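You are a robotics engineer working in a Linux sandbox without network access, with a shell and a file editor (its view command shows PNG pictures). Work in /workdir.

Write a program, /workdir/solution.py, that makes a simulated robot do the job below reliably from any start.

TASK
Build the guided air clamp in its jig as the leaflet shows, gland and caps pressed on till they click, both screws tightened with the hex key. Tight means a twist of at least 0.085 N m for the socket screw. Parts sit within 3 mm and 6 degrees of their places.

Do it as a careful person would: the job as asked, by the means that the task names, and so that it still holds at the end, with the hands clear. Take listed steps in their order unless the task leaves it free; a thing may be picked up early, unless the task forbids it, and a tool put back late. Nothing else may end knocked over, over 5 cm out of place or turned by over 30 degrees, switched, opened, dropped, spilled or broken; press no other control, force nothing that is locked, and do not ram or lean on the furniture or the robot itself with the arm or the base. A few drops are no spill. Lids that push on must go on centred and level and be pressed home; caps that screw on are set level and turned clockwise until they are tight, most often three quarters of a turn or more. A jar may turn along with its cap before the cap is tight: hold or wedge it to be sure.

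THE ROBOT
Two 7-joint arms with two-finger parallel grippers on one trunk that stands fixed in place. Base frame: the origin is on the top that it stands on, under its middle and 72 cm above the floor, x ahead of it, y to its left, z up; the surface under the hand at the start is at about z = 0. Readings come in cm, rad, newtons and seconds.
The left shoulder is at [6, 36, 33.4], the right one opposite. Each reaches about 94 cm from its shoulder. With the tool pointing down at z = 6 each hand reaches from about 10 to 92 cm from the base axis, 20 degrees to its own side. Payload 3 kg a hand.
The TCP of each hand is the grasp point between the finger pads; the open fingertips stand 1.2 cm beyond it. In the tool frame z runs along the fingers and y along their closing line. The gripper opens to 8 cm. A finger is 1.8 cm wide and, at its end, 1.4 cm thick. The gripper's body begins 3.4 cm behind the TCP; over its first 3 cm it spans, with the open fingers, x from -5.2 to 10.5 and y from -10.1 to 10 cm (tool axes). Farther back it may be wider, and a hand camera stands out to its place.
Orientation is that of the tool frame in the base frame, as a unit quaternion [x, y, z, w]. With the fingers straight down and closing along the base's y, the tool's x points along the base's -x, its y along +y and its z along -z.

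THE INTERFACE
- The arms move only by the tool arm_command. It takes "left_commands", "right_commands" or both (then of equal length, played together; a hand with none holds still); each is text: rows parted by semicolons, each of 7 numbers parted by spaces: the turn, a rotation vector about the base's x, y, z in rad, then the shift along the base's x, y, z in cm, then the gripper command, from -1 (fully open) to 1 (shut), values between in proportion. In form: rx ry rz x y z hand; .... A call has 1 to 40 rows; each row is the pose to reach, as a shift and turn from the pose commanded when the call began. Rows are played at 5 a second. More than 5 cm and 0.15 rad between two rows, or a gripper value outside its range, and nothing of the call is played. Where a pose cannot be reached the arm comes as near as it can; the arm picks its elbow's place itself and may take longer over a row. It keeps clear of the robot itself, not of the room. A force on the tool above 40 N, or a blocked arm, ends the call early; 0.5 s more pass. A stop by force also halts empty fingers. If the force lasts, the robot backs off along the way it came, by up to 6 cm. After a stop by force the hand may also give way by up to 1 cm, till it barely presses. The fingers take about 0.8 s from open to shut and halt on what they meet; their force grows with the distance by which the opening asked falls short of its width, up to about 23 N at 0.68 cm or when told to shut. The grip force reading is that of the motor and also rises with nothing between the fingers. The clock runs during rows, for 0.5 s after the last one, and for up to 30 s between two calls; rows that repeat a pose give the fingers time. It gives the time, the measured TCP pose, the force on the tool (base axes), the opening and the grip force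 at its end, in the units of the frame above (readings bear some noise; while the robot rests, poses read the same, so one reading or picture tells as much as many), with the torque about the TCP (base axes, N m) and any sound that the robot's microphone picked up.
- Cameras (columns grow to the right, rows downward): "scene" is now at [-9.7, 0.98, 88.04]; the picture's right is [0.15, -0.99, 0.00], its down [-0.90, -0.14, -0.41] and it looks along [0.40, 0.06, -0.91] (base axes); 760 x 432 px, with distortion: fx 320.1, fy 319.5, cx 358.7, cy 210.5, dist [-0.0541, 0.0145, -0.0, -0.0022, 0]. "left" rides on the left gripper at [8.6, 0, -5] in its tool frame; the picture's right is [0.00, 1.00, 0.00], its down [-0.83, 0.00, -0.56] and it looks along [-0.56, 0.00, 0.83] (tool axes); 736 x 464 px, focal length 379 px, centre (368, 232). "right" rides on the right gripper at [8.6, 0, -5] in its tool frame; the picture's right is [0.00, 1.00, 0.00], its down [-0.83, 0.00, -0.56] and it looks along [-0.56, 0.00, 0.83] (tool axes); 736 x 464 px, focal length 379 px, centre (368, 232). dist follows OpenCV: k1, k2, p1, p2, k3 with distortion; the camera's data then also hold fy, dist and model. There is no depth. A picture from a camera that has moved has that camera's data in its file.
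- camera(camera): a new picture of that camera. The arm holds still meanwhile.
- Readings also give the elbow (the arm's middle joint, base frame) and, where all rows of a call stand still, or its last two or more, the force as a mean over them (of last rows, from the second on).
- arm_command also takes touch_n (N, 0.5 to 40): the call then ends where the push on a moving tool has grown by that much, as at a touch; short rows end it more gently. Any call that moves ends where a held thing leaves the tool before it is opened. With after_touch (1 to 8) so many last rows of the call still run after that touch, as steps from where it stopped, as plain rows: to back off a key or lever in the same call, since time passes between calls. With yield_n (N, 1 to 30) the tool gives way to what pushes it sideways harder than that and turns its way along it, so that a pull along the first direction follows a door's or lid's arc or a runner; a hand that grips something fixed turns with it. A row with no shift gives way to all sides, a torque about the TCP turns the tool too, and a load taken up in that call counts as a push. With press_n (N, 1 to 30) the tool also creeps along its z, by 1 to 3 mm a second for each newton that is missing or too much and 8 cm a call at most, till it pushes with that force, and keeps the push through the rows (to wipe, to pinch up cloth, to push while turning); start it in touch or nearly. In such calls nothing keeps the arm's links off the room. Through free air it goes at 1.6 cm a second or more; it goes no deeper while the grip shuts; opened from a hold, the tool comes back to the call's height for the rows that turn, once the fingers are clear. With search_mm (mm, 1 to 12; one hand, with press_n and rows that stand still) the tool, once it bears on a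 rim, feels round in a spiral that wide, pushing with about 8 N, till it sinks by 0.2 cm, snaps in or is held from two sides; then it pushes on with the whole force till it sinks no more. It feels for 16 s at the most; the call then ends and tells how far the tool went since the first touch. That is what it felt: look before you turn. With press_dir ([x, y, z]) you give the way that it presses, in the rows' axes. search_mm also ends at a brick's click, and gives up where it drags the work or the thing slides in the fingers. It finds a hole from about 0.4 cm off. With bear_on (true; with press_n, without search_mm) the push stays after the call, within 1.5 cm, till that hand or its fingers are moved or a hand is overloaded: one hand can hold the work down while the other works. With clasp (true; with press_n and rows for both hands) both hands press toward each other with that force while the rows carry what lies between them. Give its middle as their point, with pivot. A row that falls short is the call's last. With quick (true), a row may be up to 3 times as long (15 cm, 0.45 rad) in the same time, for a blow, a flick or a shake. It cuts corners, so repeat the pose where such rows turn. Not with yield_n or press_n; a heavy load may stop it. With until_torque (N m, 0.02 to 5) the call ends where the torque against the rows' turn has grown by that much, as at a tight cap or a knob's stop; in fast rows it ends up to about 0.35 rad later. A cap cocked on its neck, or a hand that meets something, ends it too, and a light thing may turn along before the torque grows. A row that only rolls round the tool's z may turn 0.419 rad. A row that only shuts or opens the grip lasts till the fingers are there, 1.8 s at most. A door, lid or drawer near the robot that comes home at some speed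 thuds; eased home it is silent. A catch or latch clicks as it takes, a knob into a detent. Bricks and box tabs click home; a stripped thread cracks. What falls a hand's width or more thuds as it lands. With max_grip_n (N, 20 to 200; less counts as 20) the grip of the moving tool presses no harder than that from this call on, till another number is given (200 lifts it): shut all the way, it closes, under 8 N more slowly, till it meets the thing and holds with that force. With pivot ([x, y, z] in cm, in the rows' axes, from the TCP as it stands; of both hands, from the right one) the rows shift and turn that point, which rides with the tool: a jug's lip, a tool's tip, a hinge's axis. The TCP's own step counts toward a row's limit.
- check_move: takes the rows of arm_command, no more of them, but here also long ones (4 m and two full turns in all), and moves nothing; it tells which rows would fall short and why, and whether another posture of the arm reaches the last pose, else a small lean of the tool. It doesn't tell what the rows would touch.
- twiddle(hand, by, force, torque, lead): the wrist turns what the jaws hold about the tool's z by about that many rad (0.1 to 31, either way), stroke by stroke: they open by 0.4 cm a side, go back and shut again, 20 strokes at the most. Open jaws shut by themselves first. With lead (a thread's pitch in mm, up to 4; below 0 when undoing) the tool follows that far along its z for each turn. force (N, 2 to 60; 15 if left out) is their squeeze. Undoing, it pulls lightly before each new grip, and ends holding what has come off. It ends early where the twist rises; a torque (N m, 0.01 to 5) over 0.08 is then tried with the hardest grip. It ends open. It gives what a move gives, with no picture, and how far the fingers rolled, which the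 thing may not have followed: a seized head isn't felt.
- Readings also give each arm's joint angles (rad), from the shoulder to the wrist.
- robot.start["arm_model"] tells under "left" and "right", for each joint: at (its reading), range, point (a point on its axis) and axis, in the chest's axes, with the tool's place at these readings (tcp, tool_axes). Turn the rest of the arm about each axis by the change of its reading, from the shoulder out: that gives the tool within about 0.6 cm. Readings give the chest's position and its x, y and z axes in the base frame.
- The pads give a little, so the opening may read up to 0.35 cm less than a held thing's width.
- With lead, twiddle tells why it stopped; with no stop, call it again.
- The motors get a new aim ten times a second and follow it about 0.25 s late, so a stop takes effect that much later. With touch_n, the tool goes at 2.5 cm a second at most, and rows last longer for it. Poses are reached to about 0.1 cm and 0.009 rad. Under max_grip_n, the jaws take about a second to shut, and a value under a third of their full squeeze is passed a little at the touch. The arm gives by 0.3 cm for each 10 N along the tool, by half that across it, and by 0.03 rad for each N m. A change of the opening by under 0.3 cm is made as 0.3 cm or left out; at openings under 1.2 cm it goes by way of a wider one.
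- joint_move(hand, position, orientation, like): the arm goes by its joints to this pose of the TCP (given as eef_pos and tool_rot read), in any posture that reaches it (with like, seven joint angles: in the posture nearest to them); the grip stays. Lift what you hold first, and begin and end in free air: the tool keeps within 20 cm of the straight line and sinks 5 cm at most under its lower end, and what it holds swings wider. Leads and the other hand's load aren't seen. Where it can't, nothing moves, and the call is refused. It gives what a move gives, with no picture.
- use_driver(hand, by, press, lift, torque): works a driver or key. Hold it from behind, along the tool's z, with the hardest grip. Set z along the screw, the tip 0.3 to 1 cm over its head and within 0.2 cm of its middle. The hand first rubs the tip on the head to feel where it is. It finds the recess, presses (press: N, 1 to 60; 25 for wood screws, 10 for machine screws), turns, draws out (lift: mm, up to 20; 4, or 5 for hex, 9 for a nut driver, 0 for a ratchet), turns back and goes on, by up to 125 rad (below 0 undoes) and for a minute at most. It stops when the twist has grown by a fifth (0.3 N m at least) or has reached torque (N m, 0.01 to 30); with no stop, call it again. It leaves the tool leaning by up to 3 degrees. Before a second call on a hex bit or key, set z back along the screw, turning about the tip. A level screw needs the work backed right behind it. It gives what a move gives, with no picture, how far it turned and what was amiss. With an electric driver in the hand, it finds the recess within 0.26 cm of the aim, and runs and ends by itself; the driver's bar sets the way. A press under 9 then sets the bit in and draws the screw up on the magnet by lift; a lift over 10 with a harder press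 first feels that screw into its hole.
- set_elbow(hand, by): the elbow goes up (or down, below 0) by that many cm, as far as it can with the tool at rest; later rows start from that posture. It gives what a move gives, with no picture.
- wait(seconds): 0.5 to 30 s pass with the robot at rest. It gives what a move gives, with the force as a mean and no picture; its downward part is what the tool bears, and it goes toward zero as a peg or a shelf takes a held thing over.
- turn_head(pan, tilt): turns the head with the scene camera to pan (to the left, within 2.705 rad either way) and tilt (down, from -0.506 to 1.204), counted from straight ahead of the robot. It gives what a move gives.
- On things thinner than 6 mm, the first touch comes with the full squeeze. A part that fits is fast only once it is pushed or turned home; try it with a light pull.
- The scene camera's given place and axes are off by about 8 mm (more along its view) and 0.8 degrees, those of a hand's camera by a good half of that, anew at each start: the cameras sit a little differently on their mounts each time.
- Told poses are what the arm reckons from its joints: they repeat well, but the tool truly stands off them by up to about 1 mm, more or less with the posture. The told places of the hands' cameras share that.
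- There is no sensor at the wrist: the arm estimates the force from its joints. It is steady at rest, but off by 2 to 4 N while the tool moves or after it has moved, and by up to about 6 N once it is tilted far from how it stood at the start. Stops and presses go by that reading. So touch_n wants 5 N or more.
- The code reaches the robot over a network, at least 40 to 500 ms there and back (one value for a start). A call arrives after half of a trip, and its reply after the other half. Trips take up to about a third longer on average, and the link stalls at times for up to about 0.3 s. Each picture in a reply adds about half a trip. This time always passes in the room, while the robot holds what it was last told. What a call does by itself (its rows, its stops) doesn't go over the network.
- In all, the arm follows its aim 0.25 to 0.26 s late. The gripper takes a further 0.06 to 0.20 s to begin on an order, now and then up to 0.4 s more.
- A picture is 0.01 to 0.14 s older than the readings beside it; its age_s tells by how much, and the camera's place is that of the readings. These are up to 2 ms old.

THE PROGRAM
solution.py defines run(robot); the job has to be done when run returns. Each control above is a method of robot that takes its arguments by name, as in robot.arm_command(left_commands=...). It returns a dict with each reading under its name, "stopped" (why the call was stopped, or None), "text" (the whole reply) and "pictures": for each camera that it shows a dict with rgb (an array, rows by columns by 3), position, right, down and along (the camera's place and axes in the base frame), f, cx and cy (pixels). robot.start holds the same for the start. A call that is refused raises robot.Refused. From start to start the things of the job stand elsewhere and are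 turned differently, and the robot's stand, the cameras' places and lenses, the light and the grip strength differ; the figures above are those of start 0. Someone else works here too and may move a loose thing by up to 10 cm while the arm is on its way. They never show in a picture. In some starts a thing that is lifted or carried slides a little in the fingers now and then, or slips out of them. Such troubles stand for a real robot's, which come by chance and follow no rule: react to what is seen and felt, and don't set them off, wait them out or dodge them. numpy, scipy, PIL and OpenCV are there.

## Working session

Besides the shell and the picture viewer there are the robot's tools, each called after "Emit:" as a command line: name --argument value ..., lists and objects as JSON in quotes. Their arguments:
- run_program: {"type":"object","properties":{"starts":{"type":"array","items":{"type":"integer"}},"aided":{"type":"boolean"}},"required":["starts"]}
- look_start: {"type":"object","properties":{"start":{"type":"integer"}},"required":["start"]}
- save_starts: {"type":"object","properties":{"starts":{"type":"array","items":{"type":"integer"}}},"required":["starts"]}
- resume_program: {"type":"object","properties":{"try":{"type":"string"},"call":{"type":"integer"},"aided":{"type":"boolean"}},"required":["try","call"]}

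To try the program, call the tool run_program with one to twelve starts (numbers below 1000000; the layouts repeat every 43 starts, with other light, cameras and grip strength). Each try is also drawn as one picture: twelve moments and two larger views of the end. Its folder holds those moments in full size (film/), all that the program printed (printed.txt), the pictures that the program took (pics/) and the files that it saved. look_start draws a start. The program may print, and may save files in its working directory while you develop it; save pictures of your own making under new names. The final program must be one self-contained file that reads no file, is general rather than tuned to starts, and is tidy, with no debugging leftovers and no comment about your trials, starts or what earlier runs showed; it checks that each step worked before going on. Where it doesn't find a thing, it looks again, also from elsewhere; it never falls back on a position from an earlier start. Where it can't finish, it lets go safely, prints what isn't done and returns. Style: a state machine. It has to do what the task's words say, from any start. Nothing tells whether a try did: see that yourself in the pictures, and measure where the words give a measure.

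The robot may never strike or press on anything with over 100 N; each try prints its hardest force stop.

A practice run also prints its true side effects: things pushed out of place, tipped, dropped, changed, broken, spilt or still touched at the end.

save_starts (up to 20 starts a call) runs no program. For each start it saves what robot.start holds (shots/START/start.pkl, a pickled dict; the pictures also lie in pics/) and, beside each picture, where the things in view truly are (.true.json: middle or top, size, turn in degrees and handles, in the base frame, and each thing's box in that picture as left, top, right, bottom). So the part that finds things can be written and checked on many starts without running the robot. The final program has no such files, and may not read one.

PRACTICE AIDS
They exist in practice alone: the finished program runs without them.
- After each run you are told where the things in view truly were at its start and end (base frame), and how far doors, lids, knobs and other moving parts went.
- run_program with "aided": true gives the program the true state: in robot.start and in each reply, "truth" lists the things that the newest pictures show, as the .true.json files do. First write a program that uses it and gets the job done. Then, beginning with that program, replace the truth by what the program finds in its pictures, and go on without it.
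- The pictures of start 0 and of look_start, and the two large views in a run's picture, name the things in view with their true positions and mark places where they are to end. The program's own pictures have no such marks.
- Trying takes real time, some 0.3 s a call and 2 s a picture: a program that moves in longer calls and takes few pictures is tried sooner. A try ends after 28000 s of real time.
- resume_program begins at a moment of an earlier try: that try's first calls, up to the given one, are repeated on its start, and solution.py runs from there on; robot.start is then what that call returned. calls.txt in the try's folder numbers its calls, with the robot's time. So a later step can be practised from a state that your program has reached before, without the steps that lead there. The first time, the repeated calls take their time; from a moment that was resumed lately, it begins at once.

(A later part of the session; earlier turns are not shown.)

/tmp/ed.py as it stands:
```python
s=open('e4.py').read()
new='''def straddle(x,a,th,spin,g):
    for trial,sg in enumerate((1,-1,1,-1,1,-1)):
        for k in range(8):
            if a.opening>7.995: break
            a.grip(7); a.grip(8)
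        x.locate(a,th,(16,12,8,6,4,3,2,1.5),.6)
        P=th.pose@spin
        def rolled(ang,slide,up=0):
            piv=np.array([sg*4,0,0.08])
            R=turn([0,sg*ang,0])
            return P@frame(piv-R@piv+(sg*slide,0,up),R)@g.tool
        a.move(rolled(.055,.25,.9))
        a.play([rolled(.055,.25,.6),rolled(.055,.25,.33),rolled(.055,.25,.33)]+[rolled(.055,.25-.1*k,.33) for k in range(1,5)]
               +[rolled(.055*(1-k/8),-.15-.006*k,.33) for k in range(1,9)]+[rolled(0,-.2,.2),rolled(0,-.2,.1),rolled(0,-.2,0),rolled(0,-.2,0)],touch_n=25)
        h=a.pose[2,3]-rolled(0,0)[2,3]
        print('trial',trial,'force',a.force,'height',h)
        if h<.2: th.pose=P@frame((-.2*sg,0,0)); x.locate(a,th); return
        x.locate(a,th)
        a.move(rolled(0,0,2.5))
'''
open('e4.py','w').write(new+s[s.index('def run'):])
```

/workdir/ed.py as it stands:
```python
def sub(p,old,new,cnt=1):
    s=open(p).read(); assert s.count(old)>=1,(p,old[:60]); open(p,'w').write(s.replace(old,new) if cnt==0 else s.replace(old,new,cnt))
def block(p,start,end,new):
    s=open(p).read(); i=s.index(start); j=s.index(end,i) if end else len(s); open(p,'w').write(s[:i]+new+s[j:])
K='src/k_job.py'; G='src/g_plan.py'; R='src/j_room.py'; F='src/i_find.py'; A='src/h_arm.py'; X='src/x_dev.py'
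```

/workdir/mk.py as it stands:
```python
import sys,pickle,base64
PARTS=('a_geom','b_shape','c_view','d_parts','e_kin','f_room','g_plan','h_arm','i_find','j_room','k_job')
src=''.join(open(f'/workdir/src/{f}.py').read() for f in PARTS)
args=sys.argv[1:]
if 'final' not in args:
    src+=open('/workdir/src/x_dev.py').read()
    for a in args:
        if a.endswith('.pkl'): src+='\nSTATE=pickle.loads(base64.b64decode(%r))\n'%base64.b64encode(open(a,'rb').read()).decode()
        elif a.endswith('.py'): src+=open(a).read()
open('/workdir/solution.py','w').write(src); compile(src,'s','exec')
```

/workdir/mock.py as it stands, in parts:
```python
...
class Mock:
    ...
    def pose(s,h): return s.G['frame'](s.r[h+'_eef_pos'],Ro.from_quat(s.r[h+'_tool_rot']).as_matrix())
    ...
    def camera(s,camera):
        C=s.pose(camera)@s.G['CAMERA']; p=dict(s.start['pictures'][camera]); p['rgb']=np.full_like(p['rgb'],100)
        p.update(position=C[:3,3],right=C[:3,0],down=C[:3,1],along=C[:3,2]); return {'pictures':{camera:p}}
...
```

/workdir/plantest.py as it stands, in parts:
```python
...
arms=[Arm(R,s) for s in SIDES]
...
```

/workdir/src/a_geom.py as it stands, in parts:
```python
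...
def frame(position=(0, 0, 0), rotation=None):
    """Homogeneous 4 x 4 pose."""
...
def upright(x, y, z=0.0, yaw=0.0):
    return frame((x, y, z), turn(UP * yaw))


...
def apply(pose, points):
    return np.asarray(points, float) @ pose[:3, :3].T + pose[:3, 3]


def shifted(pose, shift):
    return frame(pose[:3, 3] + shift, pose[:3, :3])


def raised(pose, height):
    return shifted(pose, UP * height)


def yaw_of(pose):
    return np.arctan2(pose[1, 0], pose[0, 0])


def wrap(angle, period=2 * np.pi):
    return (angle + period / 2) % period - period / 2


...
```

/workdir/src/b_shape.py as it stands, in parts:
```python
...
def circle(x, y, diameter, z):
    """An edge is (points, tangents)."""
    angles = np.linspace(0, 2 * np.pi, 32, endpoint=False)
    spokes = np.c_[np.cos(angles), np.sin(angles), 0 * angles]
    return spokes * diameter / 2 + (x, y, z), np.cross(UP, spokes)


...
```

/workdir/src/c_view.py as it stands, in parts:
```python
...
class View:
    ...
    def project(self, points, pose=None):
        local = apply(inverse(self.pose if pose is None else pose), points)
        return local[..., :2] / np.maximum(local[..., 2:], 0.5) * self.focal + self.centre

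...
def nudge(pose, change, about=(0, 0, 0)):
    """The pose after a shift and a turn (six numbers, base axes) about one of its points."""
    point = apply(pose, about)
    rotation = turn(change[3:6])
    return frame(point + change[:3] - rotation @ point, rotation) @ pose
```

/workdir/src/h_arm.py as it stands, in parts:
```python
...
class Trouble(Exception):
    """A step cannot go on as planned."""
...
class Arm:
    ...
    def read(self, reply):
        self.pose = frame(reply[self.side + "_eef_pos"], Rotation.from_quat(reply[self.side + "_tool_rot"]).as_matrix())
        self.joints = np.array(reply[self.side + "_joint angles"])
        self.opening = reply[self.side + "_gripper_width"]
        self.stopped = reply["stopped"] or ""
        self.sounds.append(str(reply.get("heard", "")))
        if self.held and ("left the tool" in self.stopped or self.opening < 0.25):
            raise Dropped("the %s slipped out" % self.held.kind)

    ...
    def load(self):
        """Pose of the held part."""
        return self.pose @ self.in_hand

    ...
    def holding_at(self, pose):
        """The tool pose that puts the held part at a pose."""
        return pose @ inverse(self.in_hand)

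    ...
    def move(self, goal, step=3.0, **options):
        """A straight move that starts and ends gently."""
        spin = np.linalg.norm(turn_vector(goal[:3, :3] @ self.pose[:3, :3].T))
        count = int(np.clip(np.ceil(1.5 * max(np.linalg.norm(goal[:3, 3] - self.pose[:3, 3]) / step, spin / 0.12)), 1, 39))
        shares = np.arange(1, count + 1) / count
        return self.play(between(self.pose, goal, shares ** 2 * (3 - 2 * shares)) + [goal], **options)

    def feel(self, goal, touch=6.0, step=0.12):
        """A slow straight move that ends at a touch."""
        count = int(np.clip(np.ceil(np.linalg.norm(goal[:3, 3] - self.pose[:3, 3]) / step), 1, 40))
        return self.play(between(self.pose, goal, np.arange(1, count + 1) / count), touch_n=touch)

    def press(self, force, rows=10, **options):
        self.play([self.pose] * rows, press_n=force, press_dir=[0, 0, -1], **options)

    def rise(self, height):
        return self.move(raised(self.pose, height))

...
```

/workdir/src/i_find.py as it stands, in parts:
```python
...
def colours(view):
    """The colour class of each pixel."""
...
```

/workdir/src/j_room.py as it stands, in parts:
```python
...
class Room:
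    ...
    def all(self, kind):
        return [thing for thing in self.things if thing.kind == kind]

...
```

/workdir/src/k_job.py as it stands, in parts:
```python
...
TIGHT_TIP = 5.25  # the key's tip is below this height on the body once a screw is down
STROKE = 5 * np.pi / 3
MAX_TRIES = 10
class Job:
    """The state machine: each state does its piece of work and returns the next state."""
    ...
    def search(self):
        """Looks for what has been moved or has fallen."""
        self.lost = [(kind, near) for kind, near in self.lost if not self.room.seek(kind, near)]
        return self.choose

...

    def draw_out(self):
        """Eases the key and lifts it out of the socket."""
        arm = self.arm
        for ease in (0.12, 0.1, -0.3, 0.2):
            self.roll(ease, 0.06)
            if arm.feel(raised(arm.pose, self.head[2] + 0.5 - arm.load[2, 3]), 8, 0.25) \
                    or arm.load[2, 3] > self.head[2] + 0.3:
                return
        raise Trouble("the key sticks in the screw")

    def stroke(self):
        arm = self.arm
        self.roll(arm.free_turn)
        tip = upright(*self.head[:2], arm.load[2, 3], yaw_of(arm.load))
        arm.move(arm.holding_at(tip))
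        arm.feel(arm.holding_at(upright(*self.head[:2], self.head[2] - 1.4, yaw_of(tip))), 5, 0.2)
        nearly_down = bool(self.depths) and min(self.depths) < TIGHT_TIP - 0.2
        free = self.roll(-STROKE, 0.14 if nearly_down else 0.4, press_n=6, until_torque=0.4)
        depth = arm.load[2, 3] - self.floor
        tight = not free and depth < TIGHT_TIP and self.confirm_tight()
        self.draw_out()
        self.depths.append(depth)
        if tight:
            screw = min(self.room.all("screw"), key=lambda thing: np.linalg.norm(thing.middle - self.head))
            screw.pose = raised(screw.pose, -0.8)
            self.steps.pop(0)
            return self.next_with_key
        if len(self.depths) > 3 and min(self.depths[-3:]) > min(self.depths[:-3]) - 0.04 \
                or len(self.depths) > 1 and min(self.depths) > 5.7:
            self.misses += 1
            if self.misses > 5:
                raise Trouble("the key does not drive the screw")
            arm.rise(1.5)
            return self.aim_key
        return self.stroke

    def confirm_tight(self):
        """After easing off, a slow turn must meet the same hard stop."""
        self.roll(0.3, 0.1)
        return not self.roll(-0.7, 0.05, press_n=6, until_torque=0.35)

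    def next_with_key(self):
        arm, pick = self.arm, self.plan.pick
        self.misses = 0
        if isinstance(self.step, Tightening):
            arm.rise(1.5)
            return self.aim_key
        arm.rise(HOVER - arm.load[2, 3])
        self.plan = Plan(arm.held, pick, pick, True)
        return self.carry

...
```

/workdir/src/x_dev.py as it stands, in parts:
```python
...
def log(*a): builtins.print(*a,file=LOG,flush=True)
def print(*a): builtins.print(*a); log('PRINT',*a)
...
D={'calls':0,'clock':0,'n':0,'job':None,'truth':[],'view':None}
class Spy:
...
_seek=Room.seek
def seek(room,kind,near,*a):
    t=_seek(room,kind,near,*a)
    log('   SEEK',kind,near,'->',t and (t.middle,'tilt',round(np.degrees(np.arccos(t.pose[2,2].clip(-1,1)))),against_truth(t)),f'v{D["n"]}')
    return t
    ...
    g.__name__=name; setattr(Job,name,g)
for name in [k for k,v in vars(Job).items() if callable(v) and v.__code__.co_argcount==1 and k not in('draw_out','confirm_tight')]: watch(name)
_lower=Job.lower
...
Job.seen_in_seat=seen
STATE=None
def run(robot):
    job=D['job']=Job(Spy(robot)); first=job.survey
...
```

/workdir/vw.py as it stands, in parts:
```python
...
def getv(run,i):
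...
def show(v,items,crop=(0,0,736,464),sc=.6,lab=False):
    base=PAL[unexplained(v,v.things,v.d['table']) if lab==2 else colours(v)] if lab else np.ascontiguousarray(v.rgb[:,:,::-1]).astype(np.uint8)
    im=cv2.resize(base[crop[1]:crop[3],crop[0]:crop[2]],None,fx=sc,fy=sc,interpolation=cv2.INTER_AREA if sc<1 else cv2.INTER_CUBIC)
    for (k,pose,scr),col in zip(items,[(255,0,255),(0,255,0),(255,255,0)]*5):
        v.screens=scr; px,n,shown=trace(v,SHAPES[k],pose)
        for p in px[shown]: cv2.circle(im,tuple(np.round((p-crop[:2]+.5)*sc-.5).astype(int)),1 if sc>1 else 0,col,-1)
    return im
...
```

```bash
cd /workdir && cat > e8.py <<'E'
def run(robot):
    job=D['job']=Job(Spy(robot)); a=job.room.arms[0]; a.width=0; a.in_hand=frame((0.1,0,13.5),np.diag([-1.,1,-1])); y0=yaw_of(a.pose)
    P0=a.pose.copy()
    def at(deg,h=0): return raised(nudge(P0,np.r_[0,0,0,0,0,np.radians(deg)],a.in_hand[:3,3]),h)
    def rep(t):
        r=robot.wait(seconds=0.5)
        print(t,'tool %.1f'%np.degrees(wrap(yaw_of(a.pose)-y0)),'T',r['left_ft_torque'][2],'w',r['left_gripper_width'],'z %.2f'%a.pose[2,3],a.sounds[-1])
    def out(deg):
        a.move(at(deg)); ok=a.feel(at(deg,1.2),8,.25); print('  out at',deg,ok,'z %.2f'%a.pose[2,3])
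        if not ok: return
        a.move(at(deg,2.5)); a.move(shifted(at(deg,2.5),(-5,0,0)))
        c=robot.camera(camera='left'); print('  SCREWS',[(t['centre'][1:],t['yaw']) for t in c.get('truth',[]) if t['name'] in('socket screw',)])
        a.move(at(deg,2.5)); a.move(at(deg,1.2)); a.feel(at(deg,-.2),5,.2); a.press(6,3); rep('  in')
    out(4)
    for d in (-4,-8,-12): a.move(at(d)); rep(d)
    out(3)
    for d in (-12,-16,-20,-24): a.move(at(d)); rep(d)
    out(-9)
    for d in (-24,-30,-36,-42): a.move(at(d)); rep(d)
    out(-27)
    for d in (-10,-5,0,5,10): a.move(at(d)); rep(d)
    out(-5)
E
python mk.py e8.py
```

```text
(no output)
```

Emit:
resume_program --try "034_start5" --call 541 --aided true

```text
start 5: the program ran to its end; ended at 1271 s after 82 calls; force stops 1, the hardest at 41 N; side effects: tee key is still touched; picture: runs/036_start5/film.png
truly, at the start (base frame, cm): cylinder body middle [51.8, 31.8, 3.0], turned -113.0 degrees; piston middle [26.6, 20.3, 5.2], turned -92.0 degrees; bumper ring middle [30.0, 33.7, 0.5], turned -153.0 degrees; guide bush middle [23.1, 7.6, 1.3], turned -37.0 degrees; guide rod middle [44.0, 25.5, 5.6], turned -90.0 degrees; guide bush middle [43.1, -0.6, 1.3], turned -19.0 degrees; guide rod middle [44.0, 19.5, 5.6], turned -90.0 degrees; push plate middle [33.4, -12.8, 0.6], turned 126.0 degrees; seal plate middle [37.5, -42.2, 0.4], turned 78.0 degrees; port block middle [51.2, -5.6, 1.5], turned 107.0 degrees; rod gland middle [33.0, 17.3, 0.9], turned -13.0 degrees; lock cap middle [20.0, -17.3, 0.8], turned -22.0 degrees; lock cap middle [31.0, -28.6, 0.8], turned 17.0 degrees; lock cap middle [28.4, -20.3, 0.8], turned -85.0 degrees; leaflet middle [66.8, -11.2, 13.3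], turned -86.0 degrees; tee handle hex key middle [44.0, -27.0, 7.5], turned -90.0 degrees
truly, at the end (base frame, cm): cylinder body middle [33.7, 0.0, 3.8], turned -91.0 degrees; push plate middle [35.0, 0.0, 10.4], turned 90.0 degrees; seal plate middle [31.7, 0.0, 3.3], turned -91.0 degrees; port block middle [31.7, 0.1, 5.2], turned 88.0 degrees; rod gland middle [35.0, 0.0, 6.9], turned -83.0 degrees; lock cap middle [35.0, 0.0, 11.8], turned 20.0 degrees; lock cap middle [35.1, 3.0, 11.8], turned 91.0 degrees; lock cap middle [35.0, -3.1, 11.8], turned -55.0 degrees; socket screw middle [31.7, 3.0, 4.2], turned 167.0 degrees; socket screw middle [31.7, -3.0, 4.2], turned 58.0 degrees; tee handle hex key middle [31.6, 3.0, 13.2], turned 175.0 degrees; leaflet middle [66.8, -11.2, 13.3], turned -86.0 degrees
  out at 4 True z 20.43
  SCREWS [([3.0, 4.2], -172.0), ([-3.0, 4.2], 57.0)]
  in tool 4.0 T 0.0 w 1.94 z 19.25 
-4 tool -3.5 T 0.24 w 1.94 z 19.23 
-8 tool -8.1 T 0.26 w 1.94 z 19.24 
-12 tool -11.7 T 0.45 w 1.94 z 19.24 
  out at 3 True z 20.37
  SCREWS [([3.0, 4.2], 178.0), ([-3.0, 4.2], 57.0)]
  in tool 3.1 T 0.13 w 1.94 z 19.24 
-12 tool -11.5 T 0.39 w 1.94 z 19.24 
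-16 tool -15.5 T 0.37 w 1.94 z 19.25 
-20 tool -19.8 T 0.46 w 1.94 z 19.25 
-24 tool -24.4 T 0.38 w 1.94 z 19.25 
  out at -9 True z 20.24
  SCREWS [([3.0, 4.2], 166.0), ([-3.0, 4.2], 57.0)]
  in tool -9.1 T 0.12 w 1.94 z 19.58 
-24 tool -23.5 T -0.17 w 1.94 z 19.55 
-30 tool -30.0 T -0.24 w 1.94 z 19.57 
-36 tool -36.1 T -0.08 w 1.94 z 19.43 
-42 tool -41.9 T -0.27 w 1.94 z 19.41 
  out at -27 True z 19.40
  SCREWS [([3.0, 4.2], 166.0), ([-3.0, 4.2], 57.0)]
  in tool -27.2 T -0.07 w 1.94 z 19.53 
-10 tool -10.0 T -0.11 w 1.94 z 19.53 
-5 tool -5.2 T -0.09 w 1.94 z 19.52 
0 tool 0.2 T -0.04 w 1.94 z 19.51 
5 tool 5.0 T 0.01 w 1.94 z 19.53 
10 tool 10.0 T -0.12 w 1.94 z 19.50 
  out at -5 True z 20.40
  SCREWS [([3.0, 4.2], 167.0), ([-3.0, 4.2], 58.0)]
  in tool -5.1 T -0.15 w 1.94 z 19.50
```

```bash
cd /workdir && python - <<'E'
exec(open('/workdir/ed.py').read())
sub(A,'''        self.stopped = reply''','''        self.twist = reply[self.side + "_ft_torque"][2]
        self.stopped = reply''')
block(K,'    def draw_out(self):','    def next_with_key','''    def draw_out(self):
        """Eases the key within the socket's play and lifts it out."""
        arm = self.arm
        for ease in (0.14, -0.07, 0.14, -0.21):
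            self.roll(ease, 0.07)
            if arm.feel(raised(arm.pose, self.head[2] + 0.55 - arm.load[2, 3]), 8, 0.25) \\
                    or arm.load[2, 3] > self.head[2] + 0.3:
                return
        raise Trouble("the key sticks in the screw")

    def stroke(self):
        """Turns the wrist back, sets the key into the socket and turns it as far as the wrist or the screw goes."""
        arm = self.arm
        self.roll(arm.free_turn)
        idle, loaded, yaw = [arm.twist], [], yaw_of(arm.load)
        arm.move(arm.holding_at(upright(*self.head[:2], arm.load[2, 3], yaw)))
        idle.append(arm.twist)
        arm.feel(arm.holding_at(upright(*self.head[:2], self.head[2] - 1.4, yaw)), 5, 0.2)
        free = self.roll(-STROKE, 0.22, press_n=6, until_torque=0.4)
        self.depths.append(arm.load[2, 3] - self.floor)
        if not free and self.depths[-1] < TIGHT_TIP:
            self.roll(-0.05)
            for _ in range(3):
                self.roll(-0.04)
                loaded.append(arm.twist)
        self.draw_out()
        if loaded and np.mean(loaded) - np.mean(idle + [arm.twist]) > TIGHT_TWIST:
            screw = min(self.room.all("screw"), key=lambda thing: np.linalg.norm(thing.middle - self.head))
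            screw.pose = raised(screw.pose, -0.65)
            self.steps.pop(0)
            return self.next_with_key
        if len(self.depths) > 3 and min(self.depths[-3:]) > min(self.depths[:-3]) - 0.04 \\
                or len(self.depths) > 1 and min(self.depths) > 5.7:
            self.misses += 1
            if self.misses > 5:
                raise Trouble("the key does not drive the screw")
            arm.rise(1.5)
            return self.aim_key
        return self.stroke

''')
sub(K,'STROKE = 5','TIGHT_TWIST = 0.2  # N m; well over what is asked, as the reading is noisy\nSTROKE = 5')
sub(X,"and k not in('draw_out','confirm_tight')","and k not in('draw_out',)")
sub(X,"STATE=None\n","""_roll=Job.roll
def roll(job,angle,*a,**o):
    r=_roll(job,angle,*a,**o); log(f'      roll {angle:.2f} T {job.arm.twist}'); return r
Job.roll=roll
STATE=None
""")
E
cat > summ.py <<'E'
import sys,glob,re
for pat in sys.argv[1:]:
  for d in sorted(glob.glob(f'/workdir/runs/{pat}*')):
    try: L=[re.sub(r' +',' ',l.strip()) for l in open(d+'/log.txt')]
    except FileNotFoundError: continue
    out=[]; cur=''; call=''; dep=[]; best={}
    def flush():
        for (w,v),(s,t) in best.items():
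            nums=[float(x) for x in re.findall(r'-?\d+\.\d*',t)[:6]]
            big=w=='inspect' and (max(map(abs,nums[:3]))>.25 or abs(nums[4])>3.5) or w=='measure_work' and max(map(abs,nums[:3]))>.3
            if s<{'sight':.55,'inspect':.55,'measure_work':.55,'calibrate':.8}.get(w,0) or big: out.append(f'{cur} {w} {v} {t}')
        best.clear()
    for l in L:
        m=re.match(r'(sight|inspect|measure_work|calibrate) (v\d+) (.*) (\d\.\d\d)/(\d+)$',l)
        if m:
            k=(m[1],m[2]); s=float(m[4])-(.13 if k in best and m[1]=='inspect' else 0)
            if k not in best or s>best[k][0]: best[k]=(s,f'{m[3]} {m[4]}/{m[5]}'+(' alt' if k in best else ''))
            continue
        flush()
        m=re.match(r'choose call (\d+) t=(\d+) ?(\w*)',l)
        if m: cur=f'c{m[1]} {m[3]}:'; continue
        if l.startswith('depth'): dep.append(l[6:]); continue
        if l.startswith(('roll -0.04',)): dep.append('T'+l.split()[-1]); continue
        if dep and not l.startswith(('[','roll','stroke')): out.append(f'{cur} depths '+' '.join(dep)); dep=[]
        if l.startswith('PRINT The clamp is built'): out.append('DONE'); continue
        if l.startswith(('PRINT','SEEK','END','Traceback','File','press_with','put_back','give_up')) or 'Error' in l or l.startswith('STOCK') and '[]' not in l: out.append(f'{cur} {l[:170]}')
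        elif l.startswith(('REFUSED','CHECK')): out.append(f'{cur} {l[:90]}')
        elif l.startswith('PLAN') and 'aside' in l: out.append(f'{cur} {l[:90]}')
        elif l.startswith('height') and abs(float(l[7:]))>(.62 if 'gland' in cur or 'cap' in cur else .3): out.append(f'{cur} {l}')
        elif l.startswith('SEAT') and ('None' in l or abs(float(l.split()[2]))>.25): out.append(f'{cur} {l}')
        elif 'search' in l[:40] and l.startswith('['): out.append(f'{cur} search '+re.search(r'err \[.*?\]',l)[0])
        elif l.startswith('[') and 'stopped' in l and 'touch_' not in l and 'until_' not in l and 'left the' not in l: out.append(f'{cur} {l[:150]}')
    print('==',d.split('/')[-1]); last=None
    for o in out:
        h,_,r=o.partition(': ')
        print('  ',(h+': '+r) if h!=last or not r else '    '+r); last=h
E
python mk.py && python summ.py 034
```

```text
== 034_start5
   c0 key: depths 5.49 5.42 5.37 5.31 5.23 5.15 5.10 5.38 5.00
       depths 5.43 5.35 5.26 5.20 5.12 5.05 4.97 4.90 4.86
   DONE: 
   c150 : END 1189.1
```

Emit:
run_program --starts '[0,1,2,3,4,6,7,8]' --aided true

```text
start 0: the program ran to its end; ended at 1304 s after 657 calls; force stops 0; side effects: none; picture: runs/037_start0/film.png
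truly, at the start (base frame, cm): cylinder body middle [36.3, 27.3, 3.0], turned -110.0 degrees; piston middle [24.3, 21.7, 5.2], turned -67.0 degrees; bumper ring middle [32.4, 8.2, 0.5], turned -1.0 degrees; guide bush middle [36.1, 42.3, 1.3], turned -168.0 degrees; guide rod middle [44.0, 25.5, 5.6], turned -90.0 degrees; guide bush middle [32.0, 18.4, 1.3], turned -167.0 degrees; guide rod middle [44.0, 19.5, 5.6], turned -90.0 degrees; push plate middle [20.2, 5.0, 0.6], turned -160.0 degrees; seal plate middle [16.3, -7.5, 0.4], turned -116.0 degrees; port block middle [29.6, -22.3, 1.5], turned -106.0 degrees; rod gland middle [21.4, 29.3, 0.9], turned 80.0 degrees; lock cap middle [34.9, -39.4, 0.8], turned -73.0 degrees; lock cap middle [13.5, -21.5, 0.8], turned 127.0 degrees; lock cap middle [27.5, -29.8, 0.8], turned 160.0 degrees; leaflet middle [61.9, 5.5, 13.3], turned -87.0 degrees; tee handle hex key middle [44.0, -27.0, 7.5], turned -90.0 degrees
truly, at the end (base frame, cm): cylinder body middle [33.7, 0.0, 3.8], turned -91.0 degrees; push plate middle [35.0, 0.0, 10.4], turned -91.0 degrees; seal plate middle [31.7, 0.0, 3.3], turned 90.0 degrees; port block middle [31.7, 0.1, 5.2], turned -91.0 degrees; rod gland middle [35.0, 0.0, 6.9], turned 95.0 degrees; lock cap middle [35.1, 2.9, 11.8], turned -103.0 degrees; lock cap middle [35.0, -3.0, 11.8], turned 173.0 degrees; lock cap middle [35.0, 0.0, 11.8], turned -173.0 degrees; tee handle hex key middle [44.0, -27.1, 7.5], turned -90.0 degrees; leaflet middle [61.9, 5.5, 13.3], turned -87.0 degrees
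The clamp is built, both screws are tight and the key is back in its holder.

start 1: the program ran to its end; ended at 279 s after 125 calls; force stops 0; side effects: none; picture: runs/037_start1/film.png
truly, at the start (base frame, cm): cylinder body middle [46.3, -2.7, 3.0], turned 21.0 degrees; piston middle [20.0, 19.3, 5.2], turned -90.0 degrees; bumper ring middle [21.8, 3.6, 0.5], turned 123.0 degrees; guide bush middle [31.7, -10.3, 1.3], turned 44.0 degrees; guide rod middle [44.0, 25.5, 5.6], turned -90.0 degrees; guide bush middle [22.5, 24.3, 1.3], turned 51.0 degrees; guide rod middle [44.0, 19.5, 5.6], turned -90.0 degrees; push plate middle [33.2, -22.1, 0.6], turned 154.0 degrees; seal plate middle [22.8, -20.4, 0.4], turned -8.0 degrees; port block middle [12.7, -1.8, 1.5], turned 1.0 degrees; rod gland middle [35.4, 21.0, 0.9], turned -52.0 degrees; lock cap middle [28.4, 19.9, 0.8], turned 30.0 degrees; lock cap middle [52.2, 6.9, 0.8], turned -94.0 degrees; lock cap middle [29.1, -15.5, 0.8], turned 87.0 degrees; tee handle hex key middle [44.0, -27.0, 7.5], turned -90.0 degrees; leaflet middle [65.8, 3.4, 13.3], turned -93.0 degrees
truly, at the end (base frame, cm): cylinder body middle [33.7, 0.0, 3.8], turned -91.0 degrees; piston middle [35.0, 0.0, 6.8], turned -90.0 degrees; bumper ring middle [35.0, 0.0, 3.5], turned 112.0 degrees; guide bush middle [31.7, -10.3, 1.3], turned 44.0 degrees; guide rod middle [44.0, 25.5, 5.6], turned -90.0 degrees; guide bush middle [22.5, 24.3, 1.3], turned 51.0 degrees; guide rod middle [44.0, 19.5, 5.6], turned -90.0 degrees; push plate middle [33.2, -22.1, 0.6], turned 154.0 degrees; seal plate middle [22.8, -20.4, 0.4], turned -8.0 degrees; port block middle [12.7, -1.8, 1.5], turned 1.0 degrees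; rod gland middle [35.4, 21.0, 0.9], turned -52.0 degrees; lock cap middle [28.4, 19.9, 0.8], turned 30.0 degrees; lock cap middle [52.2, 6.9, 0.8], turned -94.0 degrees; lock cap middle [29.1, -15.5, 0.8], turned 87.0 degrees; socket screw middle [19.3, -0.7, 1.9], turned 36.0 degrees; leaflet middle [65.8, 3.4, 13.3], turned -93.0 degrees
Traceback (most recent call last):
  File "solution.py", line 1956, in run
    try: job.run(first)
         ~~~~~~~^^^^^^^
  File "solution.py", line 1408, in run
    state = state()
  File "solution.py", line 1929, in g
    n=f(job)
  File "solution.py", line 1749, in check_seat
    if room.seek(thing.kind, thing.middle, looks=3):
       ~~~~~~~~~^^^^^^^^^^^^^^^^^^^^^^^^^^^^^^^^^^^
TypeError: seek() got an unexpected keyword argument 'looks'

start 2: the program ran to its end; ended at 253 s after 136 calls; force stops 0; side effects: none; picture: runs/037_start2/film.png
truly, at the start (base frame, cm): cylinder body middle [29.8, 41.4, 3.0], turned -8.0 degrees; piston middle [29.6, 24.4, 5.2], turned -62.0 degrees; bumper ring middle [32.5, 30.0, 0.5], turned -27.0 degrees; guide bush middle [35.0, -12.9, 1.3], turned -46.0 degrees; guide rod middle [44.0, 25.5, 5.6], turned -90.0 degrees; guide bush middle [31.5, 0.4, 2.1], turned -21.0 degrees; guide rod middle [44.0, 19.5, 5.6], turned -90.0 degrees; push plate middle [21.4, 2.9, 0.6], turned 32.0 degrees; seal plate middle [23.0, -16.0, 0.4], turned -150.0 degrees; port block middle [21.9, -30.4, 1.5], turned 160.0 degrees; rod gland middle [15.5, 12.6, 0.9], turned -36.0 degrees; lock cap middle [32.0, -39.0, 0.8], turned -126.0 degrees; lock cap middle [29.2, 11.5, 0.8], turned -133.0 degrees; lock cap middle [36.7, 14.3, 0.8], turned 118.0 degrees; socket screw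 middle [32.7, -32.3, 1.9], turned -148.0 degrees; socket screw middle [32.1, -24.2, 1.9], turned 176.0 degrees
truly, at the end (base frame, cm): cylinder body middle [33.7, 0.0, 3.8], turned -90.0 degrees; piston middle [35.0, 0.0, 6.8], turned -47.0 degrees; bumper ring middle [34.9, -0.1, 3.5], turned -95.0 degrees; guide bush middle [35.0, -12.9, 1.3], turned -46.0 degrees; guide rod middle [44.0, 25.5, 5.6], turned -90.0 degrees; guide bush middle [21.9, -5.9, 1.3], turned -24.0 degrees; guide rod middle [44.0, 19.5, 5.6], turned -90.0 degrees; push plate middle [21.4, 2.9, 0.6], turned 32.0 degrees; seal plate middle [23.0, -16.0, 0.4], turned -150.0 degrees; port block middle [21.9, -30.4, 1.5], turned 160.0 degrees; rod gland middle [15.5, 12.6, 0.9], turned -36.0 degrees; lock cap middle [32.0, -39.0, 0.8], turned -126.0 degrees; lock cap middle [29.2, 11.5, 0.8], turned -133.0 degrees; lock cap middle [36.7, 14.3, 0.8], turned 118.0 degrees; socket screw middle [32.7, -32.3, 1.9], turned -148.0 degrees; socket screw middle [32.1, -24.2, 1.9], turned 176.0 degrees
Traceback (most recent call last):
  File "solution.py", line 1956, in run
    try: job.run(first)
         ~~~~~~~^^^^^^^
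  File "solution.py", line 1408, in run
    state = state()
  File "solution.py", line 1929, in g
    n=f(job)
  File "solution.py", line 1749, in check_seat
    if room.seek(thing.kind, thing.middle, looks=3):
       ~~~~~~~~~^^^^^^^^^^^^^^^^^^^^^^^^^^^^^^^^^^^
TypeError: seek() got an unexpected keyword argument 'looks'

start 3: the program ran to its end; ended at 272 s after 138 calls; force stops 0; side effects: none; picture: runs/037_start3/film.png
truly, at the start (base frame, cm): cylinder body middle [25.2, 27.3, 3.0], turned 74.0 degrees; piston middle [22.5, 35.6, 5.2], turned -83.0 degrees; bumper ring middle [24.8, 13.1, 0.5], turned 130.0 degrees; guide bush middle [31.4, -2.2, 1.3], turned -174.0 degrees; guide rod middle [44.0, 35.5, 5.6], turned -90.0 degrees; guide bush middle [24.8, -10.8, 1.3], turned -71.0 degrees; guide rod middle [44.0, 29.5, 5.6], turned -90.0 degrees; push plate middle [20.1, -17.6, 0.6], turned -37.0 degrees; seal plate middle [35.7, -16.0, 0.4], turned 89.0 degrees; port block middle [27.7, -30.2, 1.5], turned -85.0 degrees; rod gland middle [37.0, 38.4, 0.9], turned 90.0 degrees; lock cap middle [25.7, 7.2, 0.8], turned -84.0 degrees; lock cap middle [39.7, -24.2, 0.8], turned -76.0 degrees; lock cap middle [48.4, -9.2, 0.8], turned -153.0 degrees; socket screw middle [37.1, -2.6, 1.9], turned 169.0 degrees; socket screw middle [24.4, -0.3, 1.9], turned 112.0 degrees
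truly, at the end (base frame, cm): cylinder body middle [33.7, 9.9, 3.8], turned -90.0 degrees; piston middle [35.1, 9.9, 6.8], turned -68.0 degrees; bumper ring middle [35.1, 9.9, 3.5], turned 56.0 degrees; guide bush middle [31.4, -2.2, 1.3], turned -174.0 degrees; guide bush middle [24.8, -10.8, 1.3], turned -71.0 degrees; guide rod middle [44.0, 29.5, 5.6], turned -90.0 degrees; push plate middle [20.1, -17.6, 0.6], turned -37.0 degrees; seal plate middle [35.7, -16.0, 0.4], turned 89.0 degrees; port block middle [27.7, -30.2, 1.5], turned -85.0 degrees; rod gland middle [37.0, 38.4, 0.9], turned 90.0 degrees; lock cap middle [25.7, 7.2, 0.8], turned -84.0 degrees; lock cap middle [39.7, -24.2, 0.8], turned -76.0 degrees; lock cap middle [48.4, -9.2, 0.8], turned -153.0 degrees; socket screw middle [37.1, -2.6, 1.9], turned 169.0 degrees; socket screw middle [24.4, -0.3, 1.9], turned 112.0 degrees; leaflet middle [62.4, 1.5, 13.3], turned -91.0 degrees
Traceback (most recent call last):
  File "solution.py", line 1956, in run
    try: job.run(first)
         ~~~~~~~^^^^^^^
  File "solution.py", line 1408, in run
    state = state()
  File "solution.py", line 1929, in g
    n=f(job)
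  File "solution.py", line 1749, in check_seat
    if room.seek(thing.kind, thing.middle, looks=3):
       ~~~~~~~~~^^^^^^^^^^^^^^^^^^^^^^^^^^^^^^^^^^^
TypeError: seek() got an unexpected keyword argument 'looks'

start 4: the program ran to its end; ended at 306 s after 166 calls; force stops 0; side effects: none; picture: runs/037_start4/film.png
truly, at the start (base frame, cm): cylinder body middle [35.3, 41.4, 3.0], turned 122.0 degrees; piston middle [36.0, 27.6, 5.2], turned -96.0 degrees; bumper ring middle [39.0, 18.0, 0.5], turned -176.0 degrees; guide bush middle [50.1, -11.9, 1.3], turned 153.0 degrees; guide rod middle [44.0, 25.5, 5.6], turned -90.0 degrees; guide bush middle [41.2, -15.7, 1.3], turned 167.0 degrees; guide rod middle [44.0, 19.5, 5.6], turned -90.0 degrees; push plate middle [21.6, 5.9, 0.6], turned 32.0 degrees; seal plate middle [33.2, -24.1, 0.4], turned -170.0 degrees; port block middle [40.8, -34.1, 1.5], turned -19.0 degrees; rod gland middle [60.4, 22.5, 0.9], turned -154.0 degrees; lock cap middle [29.4, -10.9, 0.8], turned -113.0 degrees; lock cap middle [40.5, -2.9, 0.8], turned 45.0 degrees; lock cap middle [24.2, -18.6, 0.8], turned 17.0 degrees; socket screw middle [9.8, -15.5, 1.9], turned -99.0 degrees; socket screw middle [20.5, -22.0, 1.9], turned -1.0 degrees
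truly, at the end (base frame, cm): cylinder body middle [33.8, 0.0, 3.8], turned -90.0 degrees; piston middle [35.1, 0.0, 6.8], turned 3.0 degrees; bumper ring middle [35.1, -0.1, 3.5], turned 153.0 degrees; guide bush middle [50.1, -11.9, 1.3], turned 153.0 degrees; guide rod middle [44.0, 25.5, 5.6], turned -90.0 degrees; guide rod middle [44.0, 19.5, 5.6], turned -90.0 degrees; push plate middle [21.6, 5.9, 0.6], turned 32.0 degrees; seal plate middle [33.2, -24.1, 0.4], turned -170.0 degrees; port block middle [40.8, -34.1, 1.5], turned -19.0 degrees; lock cap middle [29.4, -10.9, 0.8], turned -113.0 degrees; lock cap middle [40.5, -2.9, 0.8], turned 45.0 degrees; lock cap middle [24.2, -18.6, 0.8], turned 17.0 degrees; socket screw middle [9.8, -15.5, 1.9], turned -99.0 degrees; socket screw middle [20.5, -22.0, 1.9], turned -1.0 degrees; leaflet middle [66.0, -4.9, 13.3], turned -97.0 degrees
The body slipped out of the fingers.
The piston slipped out of the fingers.
Traceback (most recent call last):
  File "solution.py", line 1956, in run
    try: job.run(first)
         ~~~~~~~^^^^^^^
  File "solution.py", line 1408, in run
    state = state()
  File "solution.py", line 1929, in g
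    n=f(job)
  File "solution.py", line 1749, in check_seat
    if room.seek(thing.kind, thing.middle, looks=3):
       ~~~~~~~~~^^^^^^^^^^^^^^^^^^^^^^^^^^^^^^^^^^^
TypeError: seek() got an unexpected keyword argument 'looks'

start 6: the program ran to its end; ended at 225 s after 103 calls; force stops 0; side effects: none; picture: runs/037_start6/film.png
truly, at the start (base frame, cm): cylinder body middle [15.3, 16.3, 3.0], turned 156.0 degrees; piston middle [31.6, 27.2, 5.2], turned -115.0 degrees; bumper ring middle [18.8, 36.0, 0.5], turned -23.0 degrees; guide bush middle [25.5, 20.4, 1.3], turned -173.0 degrees; guide rod middle [39.0, 30.5, 5.6], turned -90.0 degrees; guide bush middle [32.3, 16.1, 1.3], turned 103.0 degrees; guide rod middle [39.0, 24.5, 5.6], turned -90.0 degrees; push plate middle [29.6, -13.3, 0.6], turned 75.0 degrees; seal plate middle [15.4, 1.9, 0.4], turned -25.0 degrees; port block middle [39.0, -30.3, 1.5], turned -28.0 degrees; rod gland middle [43.5, 3.4, 0.9], turned 140.0 degrees; lock cap middle [16.9, -19.4, 0.8], turned -33.0 degrees; lock cap middle [27.4, -29.0, 0.8], turned -78.0 degrees; lock cap middle [23.7, -6.3, 0.8], turned 157.0 degrees; tee handle hex key middle [39.0, -22.0, 7.5], turned -90.0 degrees; leaflet middle [59.6, 7.1, 13.3], turned -96.0 degrees
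truly, at the end (base frame, cm): cylinder body middle [28.7, 5.0, 3.8], turned -90.0 degrees; piston middle [30.0, 5.0, 6.8], turned -85.0 degrees; bumper ring middle [18.8, 36.0, 0.5], turned -23.0 degrees; guide bush middle [25.5, 20.4, 1.3], turned -173.0 degrees; guide rod middle [39.0, 30.5, 5.6], turned -90.0 degrees; guide bush middle [32.3, 16.1, 1.3], turned 103.0 degrees; guide rod middle [39.0, 24.5, 5.6], turned -90.0 degrees; push plate middle [29.6, -13.3, 0.6], turned 75.0 degrees; seal plate middle [15.4, 1.9, 0.4], turned -25.0 degrees; port block middle [39.0, -30.3, 1.5], turned -28.0 degrees; rod gland middle [43.5, 3.4, 0.9], turned 140.0 degrees; lock cap middle [16.9, -19.4, 0.8], turned -33.0 degrees; lock cap middle [27.4, -29.0, 0.8], turned -78.0 degrees; lock cap middle [23.7, -6.3, 0.8], turned 157.0 degrees; socket screw middle [44.7, -13.4, 1.9], turned 10.0 degrees; socket screw middle [37.3, -2.7, 1.9], turned 87.0 degrees
Not done: fit the ring, fit the gland, fit the bush, fit the bush, fit the rod, fit the rod, fit the plate, fit the cap, fit the cap, fit the cap, fit the seal, fit the block, fit the screw, fit the screw, tighten a screw, tighten a screw, put the key back.

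start 7: the program ran to its end; ended at 274 s after 135 calls; force stops 0; side effects: none; picture: runs/037_start7/film.png
truly, at the start (base frame, cm): cylinder body middle [36.2, 21.1, 3.0], turned -75.0 degrees; piston middle [26.8, 28.5, 5.2], turned -105.0 degrees; bumper ring middle [27.5, 33.8, 0.5], turned 118.0 degrees; guide bush middle [16.1, 17.9, 1.3], turned -136.0 degrees; guide rod middle [44.0, 25.5, 5.6], turned -90.0 degrees; guide bush middle [50.5, 10.2, 1.3], turned -106.0 degrees; guide rod middle [44.0, 19.5, 5.6], turned -90.0 degrees; push plate middle [21.6, 2.3, 0.6], turned -26.0 degrees; seal plate middle [30.1, -10.5, 0.4], turned 157.0 degrees; port block middle [39.1, -41.9, 1.5], turned -32.0 degrees; rod gland middle [28.5, 23.6, 0.9], turned -172.0 degrees; lock cap middle [41.3, 6.7, 0.8], turned 46.0 degrees; lock cap middle [41.1, 0.5, 0.8], turned 33.0 degrees; lock cap middle [48.9, -19.6, 0.8], turned -57.0 degrees; socket screw middle [40.1, -20.0, 1.9], turned 72.0 degrees; socket screw middle [14.0, -20.0, 1.9], turned 144.0 degrees
truly, at the end (base frame, cm): cylinder body middle [33.7, 0.0, 3.8], turned -90.0 degrees; piston middle [35.0, 0.0, 6.8], turned -90.0 degrees; bumper ring middle [35.0, 0.0, 3.5], turned 160.0 degrees; guide bush middle [16.1, 17.9, 1.3], turned -136.0 degrees; guide rod middle [44.0, 25.5, 5.6], turned -90.0 degrees; guide bush middle [50.5, 10.2, 1.3], turned -106.0 degrees; guide rod middle [44.0, 19.5, 5.6], turned -90.0 degrees; push plate middle [21.6, 2.3, 0.6], turned -26.0 degrees; seal plate middle [30.1, -10.5, 0.4], turned 157.0 degrees; port block middle [39.1, -41.9, 1.5], turned -32.0 degrees; rod gland middle [28.5, 23.6, 0.9], turned -172.0 degrees; lock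 cap middle [41.3, 6.7, 0.8], turned 46.0 degrees; lock cap middle [41.1, 0.5, 0.8], turned 33.0 degrees; lock cap middle [48.9, -19.6, 0.8], turned -57.0 degrees; socket screw middle [40.1, -20.0, 1.9], turned 72.0 degrees; socket screw middle [14.0, -20.0, 1.9], turned 144.0 degrees
Traceback (most recent call last):
  File "solution.py", line 1956, in run
    try: job.run(first)
         ~~~~~~~^^^^^^^
  File "solution.py", line 1408, in run
    state = state()
  File "solution.py", line 1929, in g
    n=f(job)
  File "solution.py", line 1749, in check_seat
    if room.seek(thing.kind, thing.middle, looks=3):
       ~~~~~~~~~^^^^^^^^^^^^^^^^^^^^^^^^^^^^^^^^^^^
TypeError: seek() got an unexpected keyword argument 'looks'

start 8: the program ran to its end; ended at 227 s after 116 calls; force stops 0; side effects: none; picture: runs/037_start8/film.png
truly, at the start (base frame, cm): cylinder body middle [18.3, 11.8, 3.0], turned -83.0 degrees; piston middle [27.4, 36.6, 5.2], turned -77.0 degrees; bumper ring middle [34.6, 35.1, 0.5], turned -164.0 degrees; guide bush middle [44.6, 7.4, 1.3], turned -69.0 degrees; guide rod middle [44.0, 35.5, 5.6], turned -90.0 degrees; guide bush middle [54.7, 28.0, 1.3], turned -102.0 degrees; guide rod middle [44.0, 29.5, 5.6], turned -90.0 degrees; push plate middle [27.4, -17.7, 0.6], turned -147.0 degrees; seal plate middle [17.9, -3.4, 0.4], turned -68.0 degrees; port block middle [31.7, -0.2, 1.5], turned 25.0 degrees; lock cap middle [33.8, 18.2, 0.8], turned -27.0 degrees; lock cap middle [38.9, 20.9, 0.8], turned 30.0 degrees; lock cap middle [40.6, 14.2, 0.8], turned -102.0 degrees; socket screw middle [53.1, 0.5, 1.9], turned -136.0 degrees; leaflet middle [68.5, 9.4, 13.3], turned -90.0 degrees; tee handle hex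 key middle [44.0, -17.0, 7.5], turned -90.0 degrees
truly, at the end (base frame, cm): cylinder body middle [33.7, 10.0, 3.8], turned -90.0 degrees; piston middle [35.0, 10.0, 6.8], turned -62.0 degrees; bumper ring middle [35.0, 10.0, 3.5], turned 173.0 degrees; guide bush middle [44.6, 7.4, 1.3], turned -69.0 degrees; guide rod middle [44.0, 35.5, 5.6], turned -90.0 degrees; guide bush middle [54.7, 28.0, 1.3], turned -102.0 degrees; guide rod middle [44.0, 29.5, 5.6], turned -90.0 degrees; push plate middle [27.4, -17.7, 0.6], turned -147.0 degrees; seal plate middle [17.9, -3.4, 0.4], turned -68.0 degrees; port block middle [31.7, -0.2, 1.5], turned 25.0 degrees; rod gland middle [22.1, 40.8, 0.9], turned 99.0 degrees; lock cap middle [33.8, 18.2, 0.8], turned -27.0 degrees; lock cap middle [38.9, 20.9, 0.8], turned 30.0 degrees; lock cap middle [40.6, 14.2, 0.8], turned -102.0 degrees; socket screw middle [29.3, 17.3, 1.9], turned -142.0 degrees; tee handle hex key middle [44.0, -17.0, 7.5], turned -90.0 degrees
Traceback (most recent call last):
  File "solution.py", line 1956, in run
    try: job.run(first)
         ~~~~~~~^^^^^^^
  File "solution.py", line 1408, in run
    state = state()
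  File "solution.py", line 1929, in g
    n=f(job)
  File "solution.py", line 1749, in check_seat
    if room.seek(thing.kind, thing.middle, looks=3):
       ~~~~~~~~~^^^^^^^^^^^^^^^^^^^^^^^^^^^^^^^^^^^
TypeError: seek() got an unexpected keyword argument 'looks'
```

```bash
cd /workdir && sed -i 's/^def seek(room,kind,near,\*a):/def seek(room,kind,near,*a,**o):/; s/t=_seek(room,kind,near,\*a)/t=_seek(room,kind,near,*a,**o)/' src/x_dev.py; python summ.py 037 | grep -vE "File|Traceback|TypeError|END|Not done"; cat > t1.py <<'E'
exec(open('vw.py').read().split("if __name__")[0])
import re
ims=[]
for s in (0,1,2,3,4,7,8):
    i=int(re.findall(r'SEAT ring \S+ v(\d+)',open(f'runs/037_start{s}/log.txt').read())[0]); v=getv(f'037_start{s}',i)
    r=[t for t in v.things if t.kind=='ring'][0]; c=v.project(r.middle).astype(int)
    crop=(c[0]-35,c[1]-35,c[0]+35,c[1]+35); im=show(v,[],crop,3)
    px=v.project(apply(r.pose,circle(0,0,1.9,.9)[0])); q=px.round().astype(int)
    print(s,(v.pose[:3,3]-r.middle).round(1),v.smooth[q[:,1],q[:,0]][::8].round().tolist(),np.bincount(colours(v)[q[:,1],q[:,0]]))
    for p in px: cv2.circle(im,tuple(np.round((p-crop[:2]+.5)*3).astype(int)),0,(0,255,0),-1)
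    ims.append(im)
cv2.imwrite('v/a.png',np.hstack(ims))
E
python t1.py
```

```text
== 037_start0
   c95 ring: PLAN screw left aside [24. 14. 0.] c0.9 tilt 40 from [36.58 8.24 1.91] grip [-0. -0. 4.25]
   c117 ring: PLAN ring right aside [ 24. -12. 0.] c3.0 tilt 20 from [32.46 8.24 0.46] grip [ 0.35 -0. 1
   c140 ring: sight v38 [0. 0. 0.] [0. 0. 0.] 0.00/84
       SEEK ring [ 23.98 -12.06 0.48] -> (array([ 16.54, -13.48, 0.47]), 'tilt', 0, 'TRUE [16.5, -13.5, 0.5] tilt 0 yaw -33.0') v42
   c182 gland: search err [ 0.01 -0.03 -0.68]
   c444 screw: SEAT screw None v94
   c466 screw: sight v97 [-0.01 0.02 -0. ] [-0. -0. -0.] 0.50/84
       SEAT screw None v99
   c493 key: depths 5.57 5.49 5.41 5.34 5.59 5.52 5.42
       depths 5.28 T0.53 T0.52 T0.55 5.08
       depths 5.56 5.46 5.39 5.31 5.24 5.16 5.08 5.00 T0.49 T0.58 T0.56 4.97
   DONE: 
== 037_start1
    SEEK screw [33.97 -0.05 1.14] -> (array([ 30.26, -33.5 , 1.89]), 'tilt', 0, 'TRUE [30.3, -33.4, 1.9] tilt 0 yaw 77.0') v23: 
   c59 body: search err [ 0.05 -0.02 -1.15]
   c103 ring: SEAT ring None v35
== 037_start2
   c52 body: PLAN bush left aside [22. -6. 0.] c0.2 tilt 30 from [31.58 0.37 1.26] grip [ 0. -0. 3.21] 
       height -0.37
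   c114 ring: SEAT ring None v36
== 037_start3
   c52 body: PLAN body right aside [32. 28. 0.] c4.5 tilt 20 from [25.19 27.27 2.98] grip [-3.23 1.3 5.
   c76 body: search err [ 0.08 -0.11 -1.03]
   c116 ring: SEAT ring None v36
== 037_start4
   c50 body: PRINT The body slipped out of the fingers.
       SEEK body [35.22 41.45 3. ] -> (array([35.75, 41.54, 3. ]), 'tilt', 0, 'TRUE [35.9, 41.5, 3.0] tilt 0 yaw 115.0') v26
   c95 piston: PRINT The piston slipped out of the fingers.
       SEEK piston [36.03 27.66 5.2 ] -> (array([38.95, 33.76, 0.83]), 'tilt', 97, 'TRUE [39.0, 33.7, 0.9] tilt 96 yaw -18.0') v36
   c114 piston: inspect v39 [ 0.01 -0. 0.03] [-0. -3.6 0.1] 0.90/102
   c139 ring: SEAT ring None v44
== 037_start6
   c95 ring: PLAN ring right aside [16. 14. 0.] c9.0 tilt -30 from [18.78 36.12 0.49] grip [-0.35 -0. 1
       REFUSED joint_move it found no way there; nothing moved
       REFUSED joint_move it found no way there; nothing moved
       REFUSED joint_move it found no way there; nothing moved
       REFUSED joint_move it found no way there; nothing moved
   c102 ring: give_up call 102 t=221
== 037_start7
   c50 body: PLAN body left aside [38. 38. 0.] c4.8 tilt 60 from [36.2 20.97 3.03] grip [3.22 1.3 5.08]
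   c69 body: search err [-0.09 0.04 -1.11]
   c113 ring: SEAT ring None v36
== 037_start8
   c94 ring: SEAT ring None v32
0 [-0.2 -0.2 25.5] [[48.0, 27.0, 21.0], [44.0, 26.0, 21.0], [24.0, 11.0, 7.0], [35.0, 19.0, 13.0]] [ 0  0 22  0  0  0  3  7]
1 [ 0.3  0.3 25.6] [[71.0, 50.0, 42.0], [58.0, 50.0, 48.0], [78.0, 51.0, 42.0], [31.0, 20.0, 16.0]] [ 0 22 10]
2 [-0.2 -0.4 25. ] [[59.0, 41.0, 33.0], [54.0, 39.0, 32.0], [57.0, 41.0, 33.0], [53.0, 37.0, 29.0]] [ 0 23  6  0  0  0  0  3]
3 [ 0.2  0.1 25.6] [[91.0, 79.0, 77.0], [62.0, 46.0, 42.0], [123.0, 104.0, 99.0], [55.0, 32.0, 23.0]] [ 0 15 17]
4 [-0.  -0.4 25.3] [[71.0, 53.0, 48.0], [68.0, 49.0, 43.0], [80.0, 55.0, 47.0], [48.0, 31.0, 24.0]] [ 0 24  8]
7 [ 0.2 -0.4 26. ] [[37.0, 24.0, 19.0], [97.0, 78.0, 71.0], [51.0, 37.0, 33.0], [82.0, 57.0, 50.0]] [ 0 20 12]
8 [ 0.2 -0.3 26. ] [[61.0, 42.0, 36.0], [91.0, 69.0, 62.0], [63.0, 38.0, 29.0], [90.0, 70.0, 62.0]] [ 0 26  6]
```

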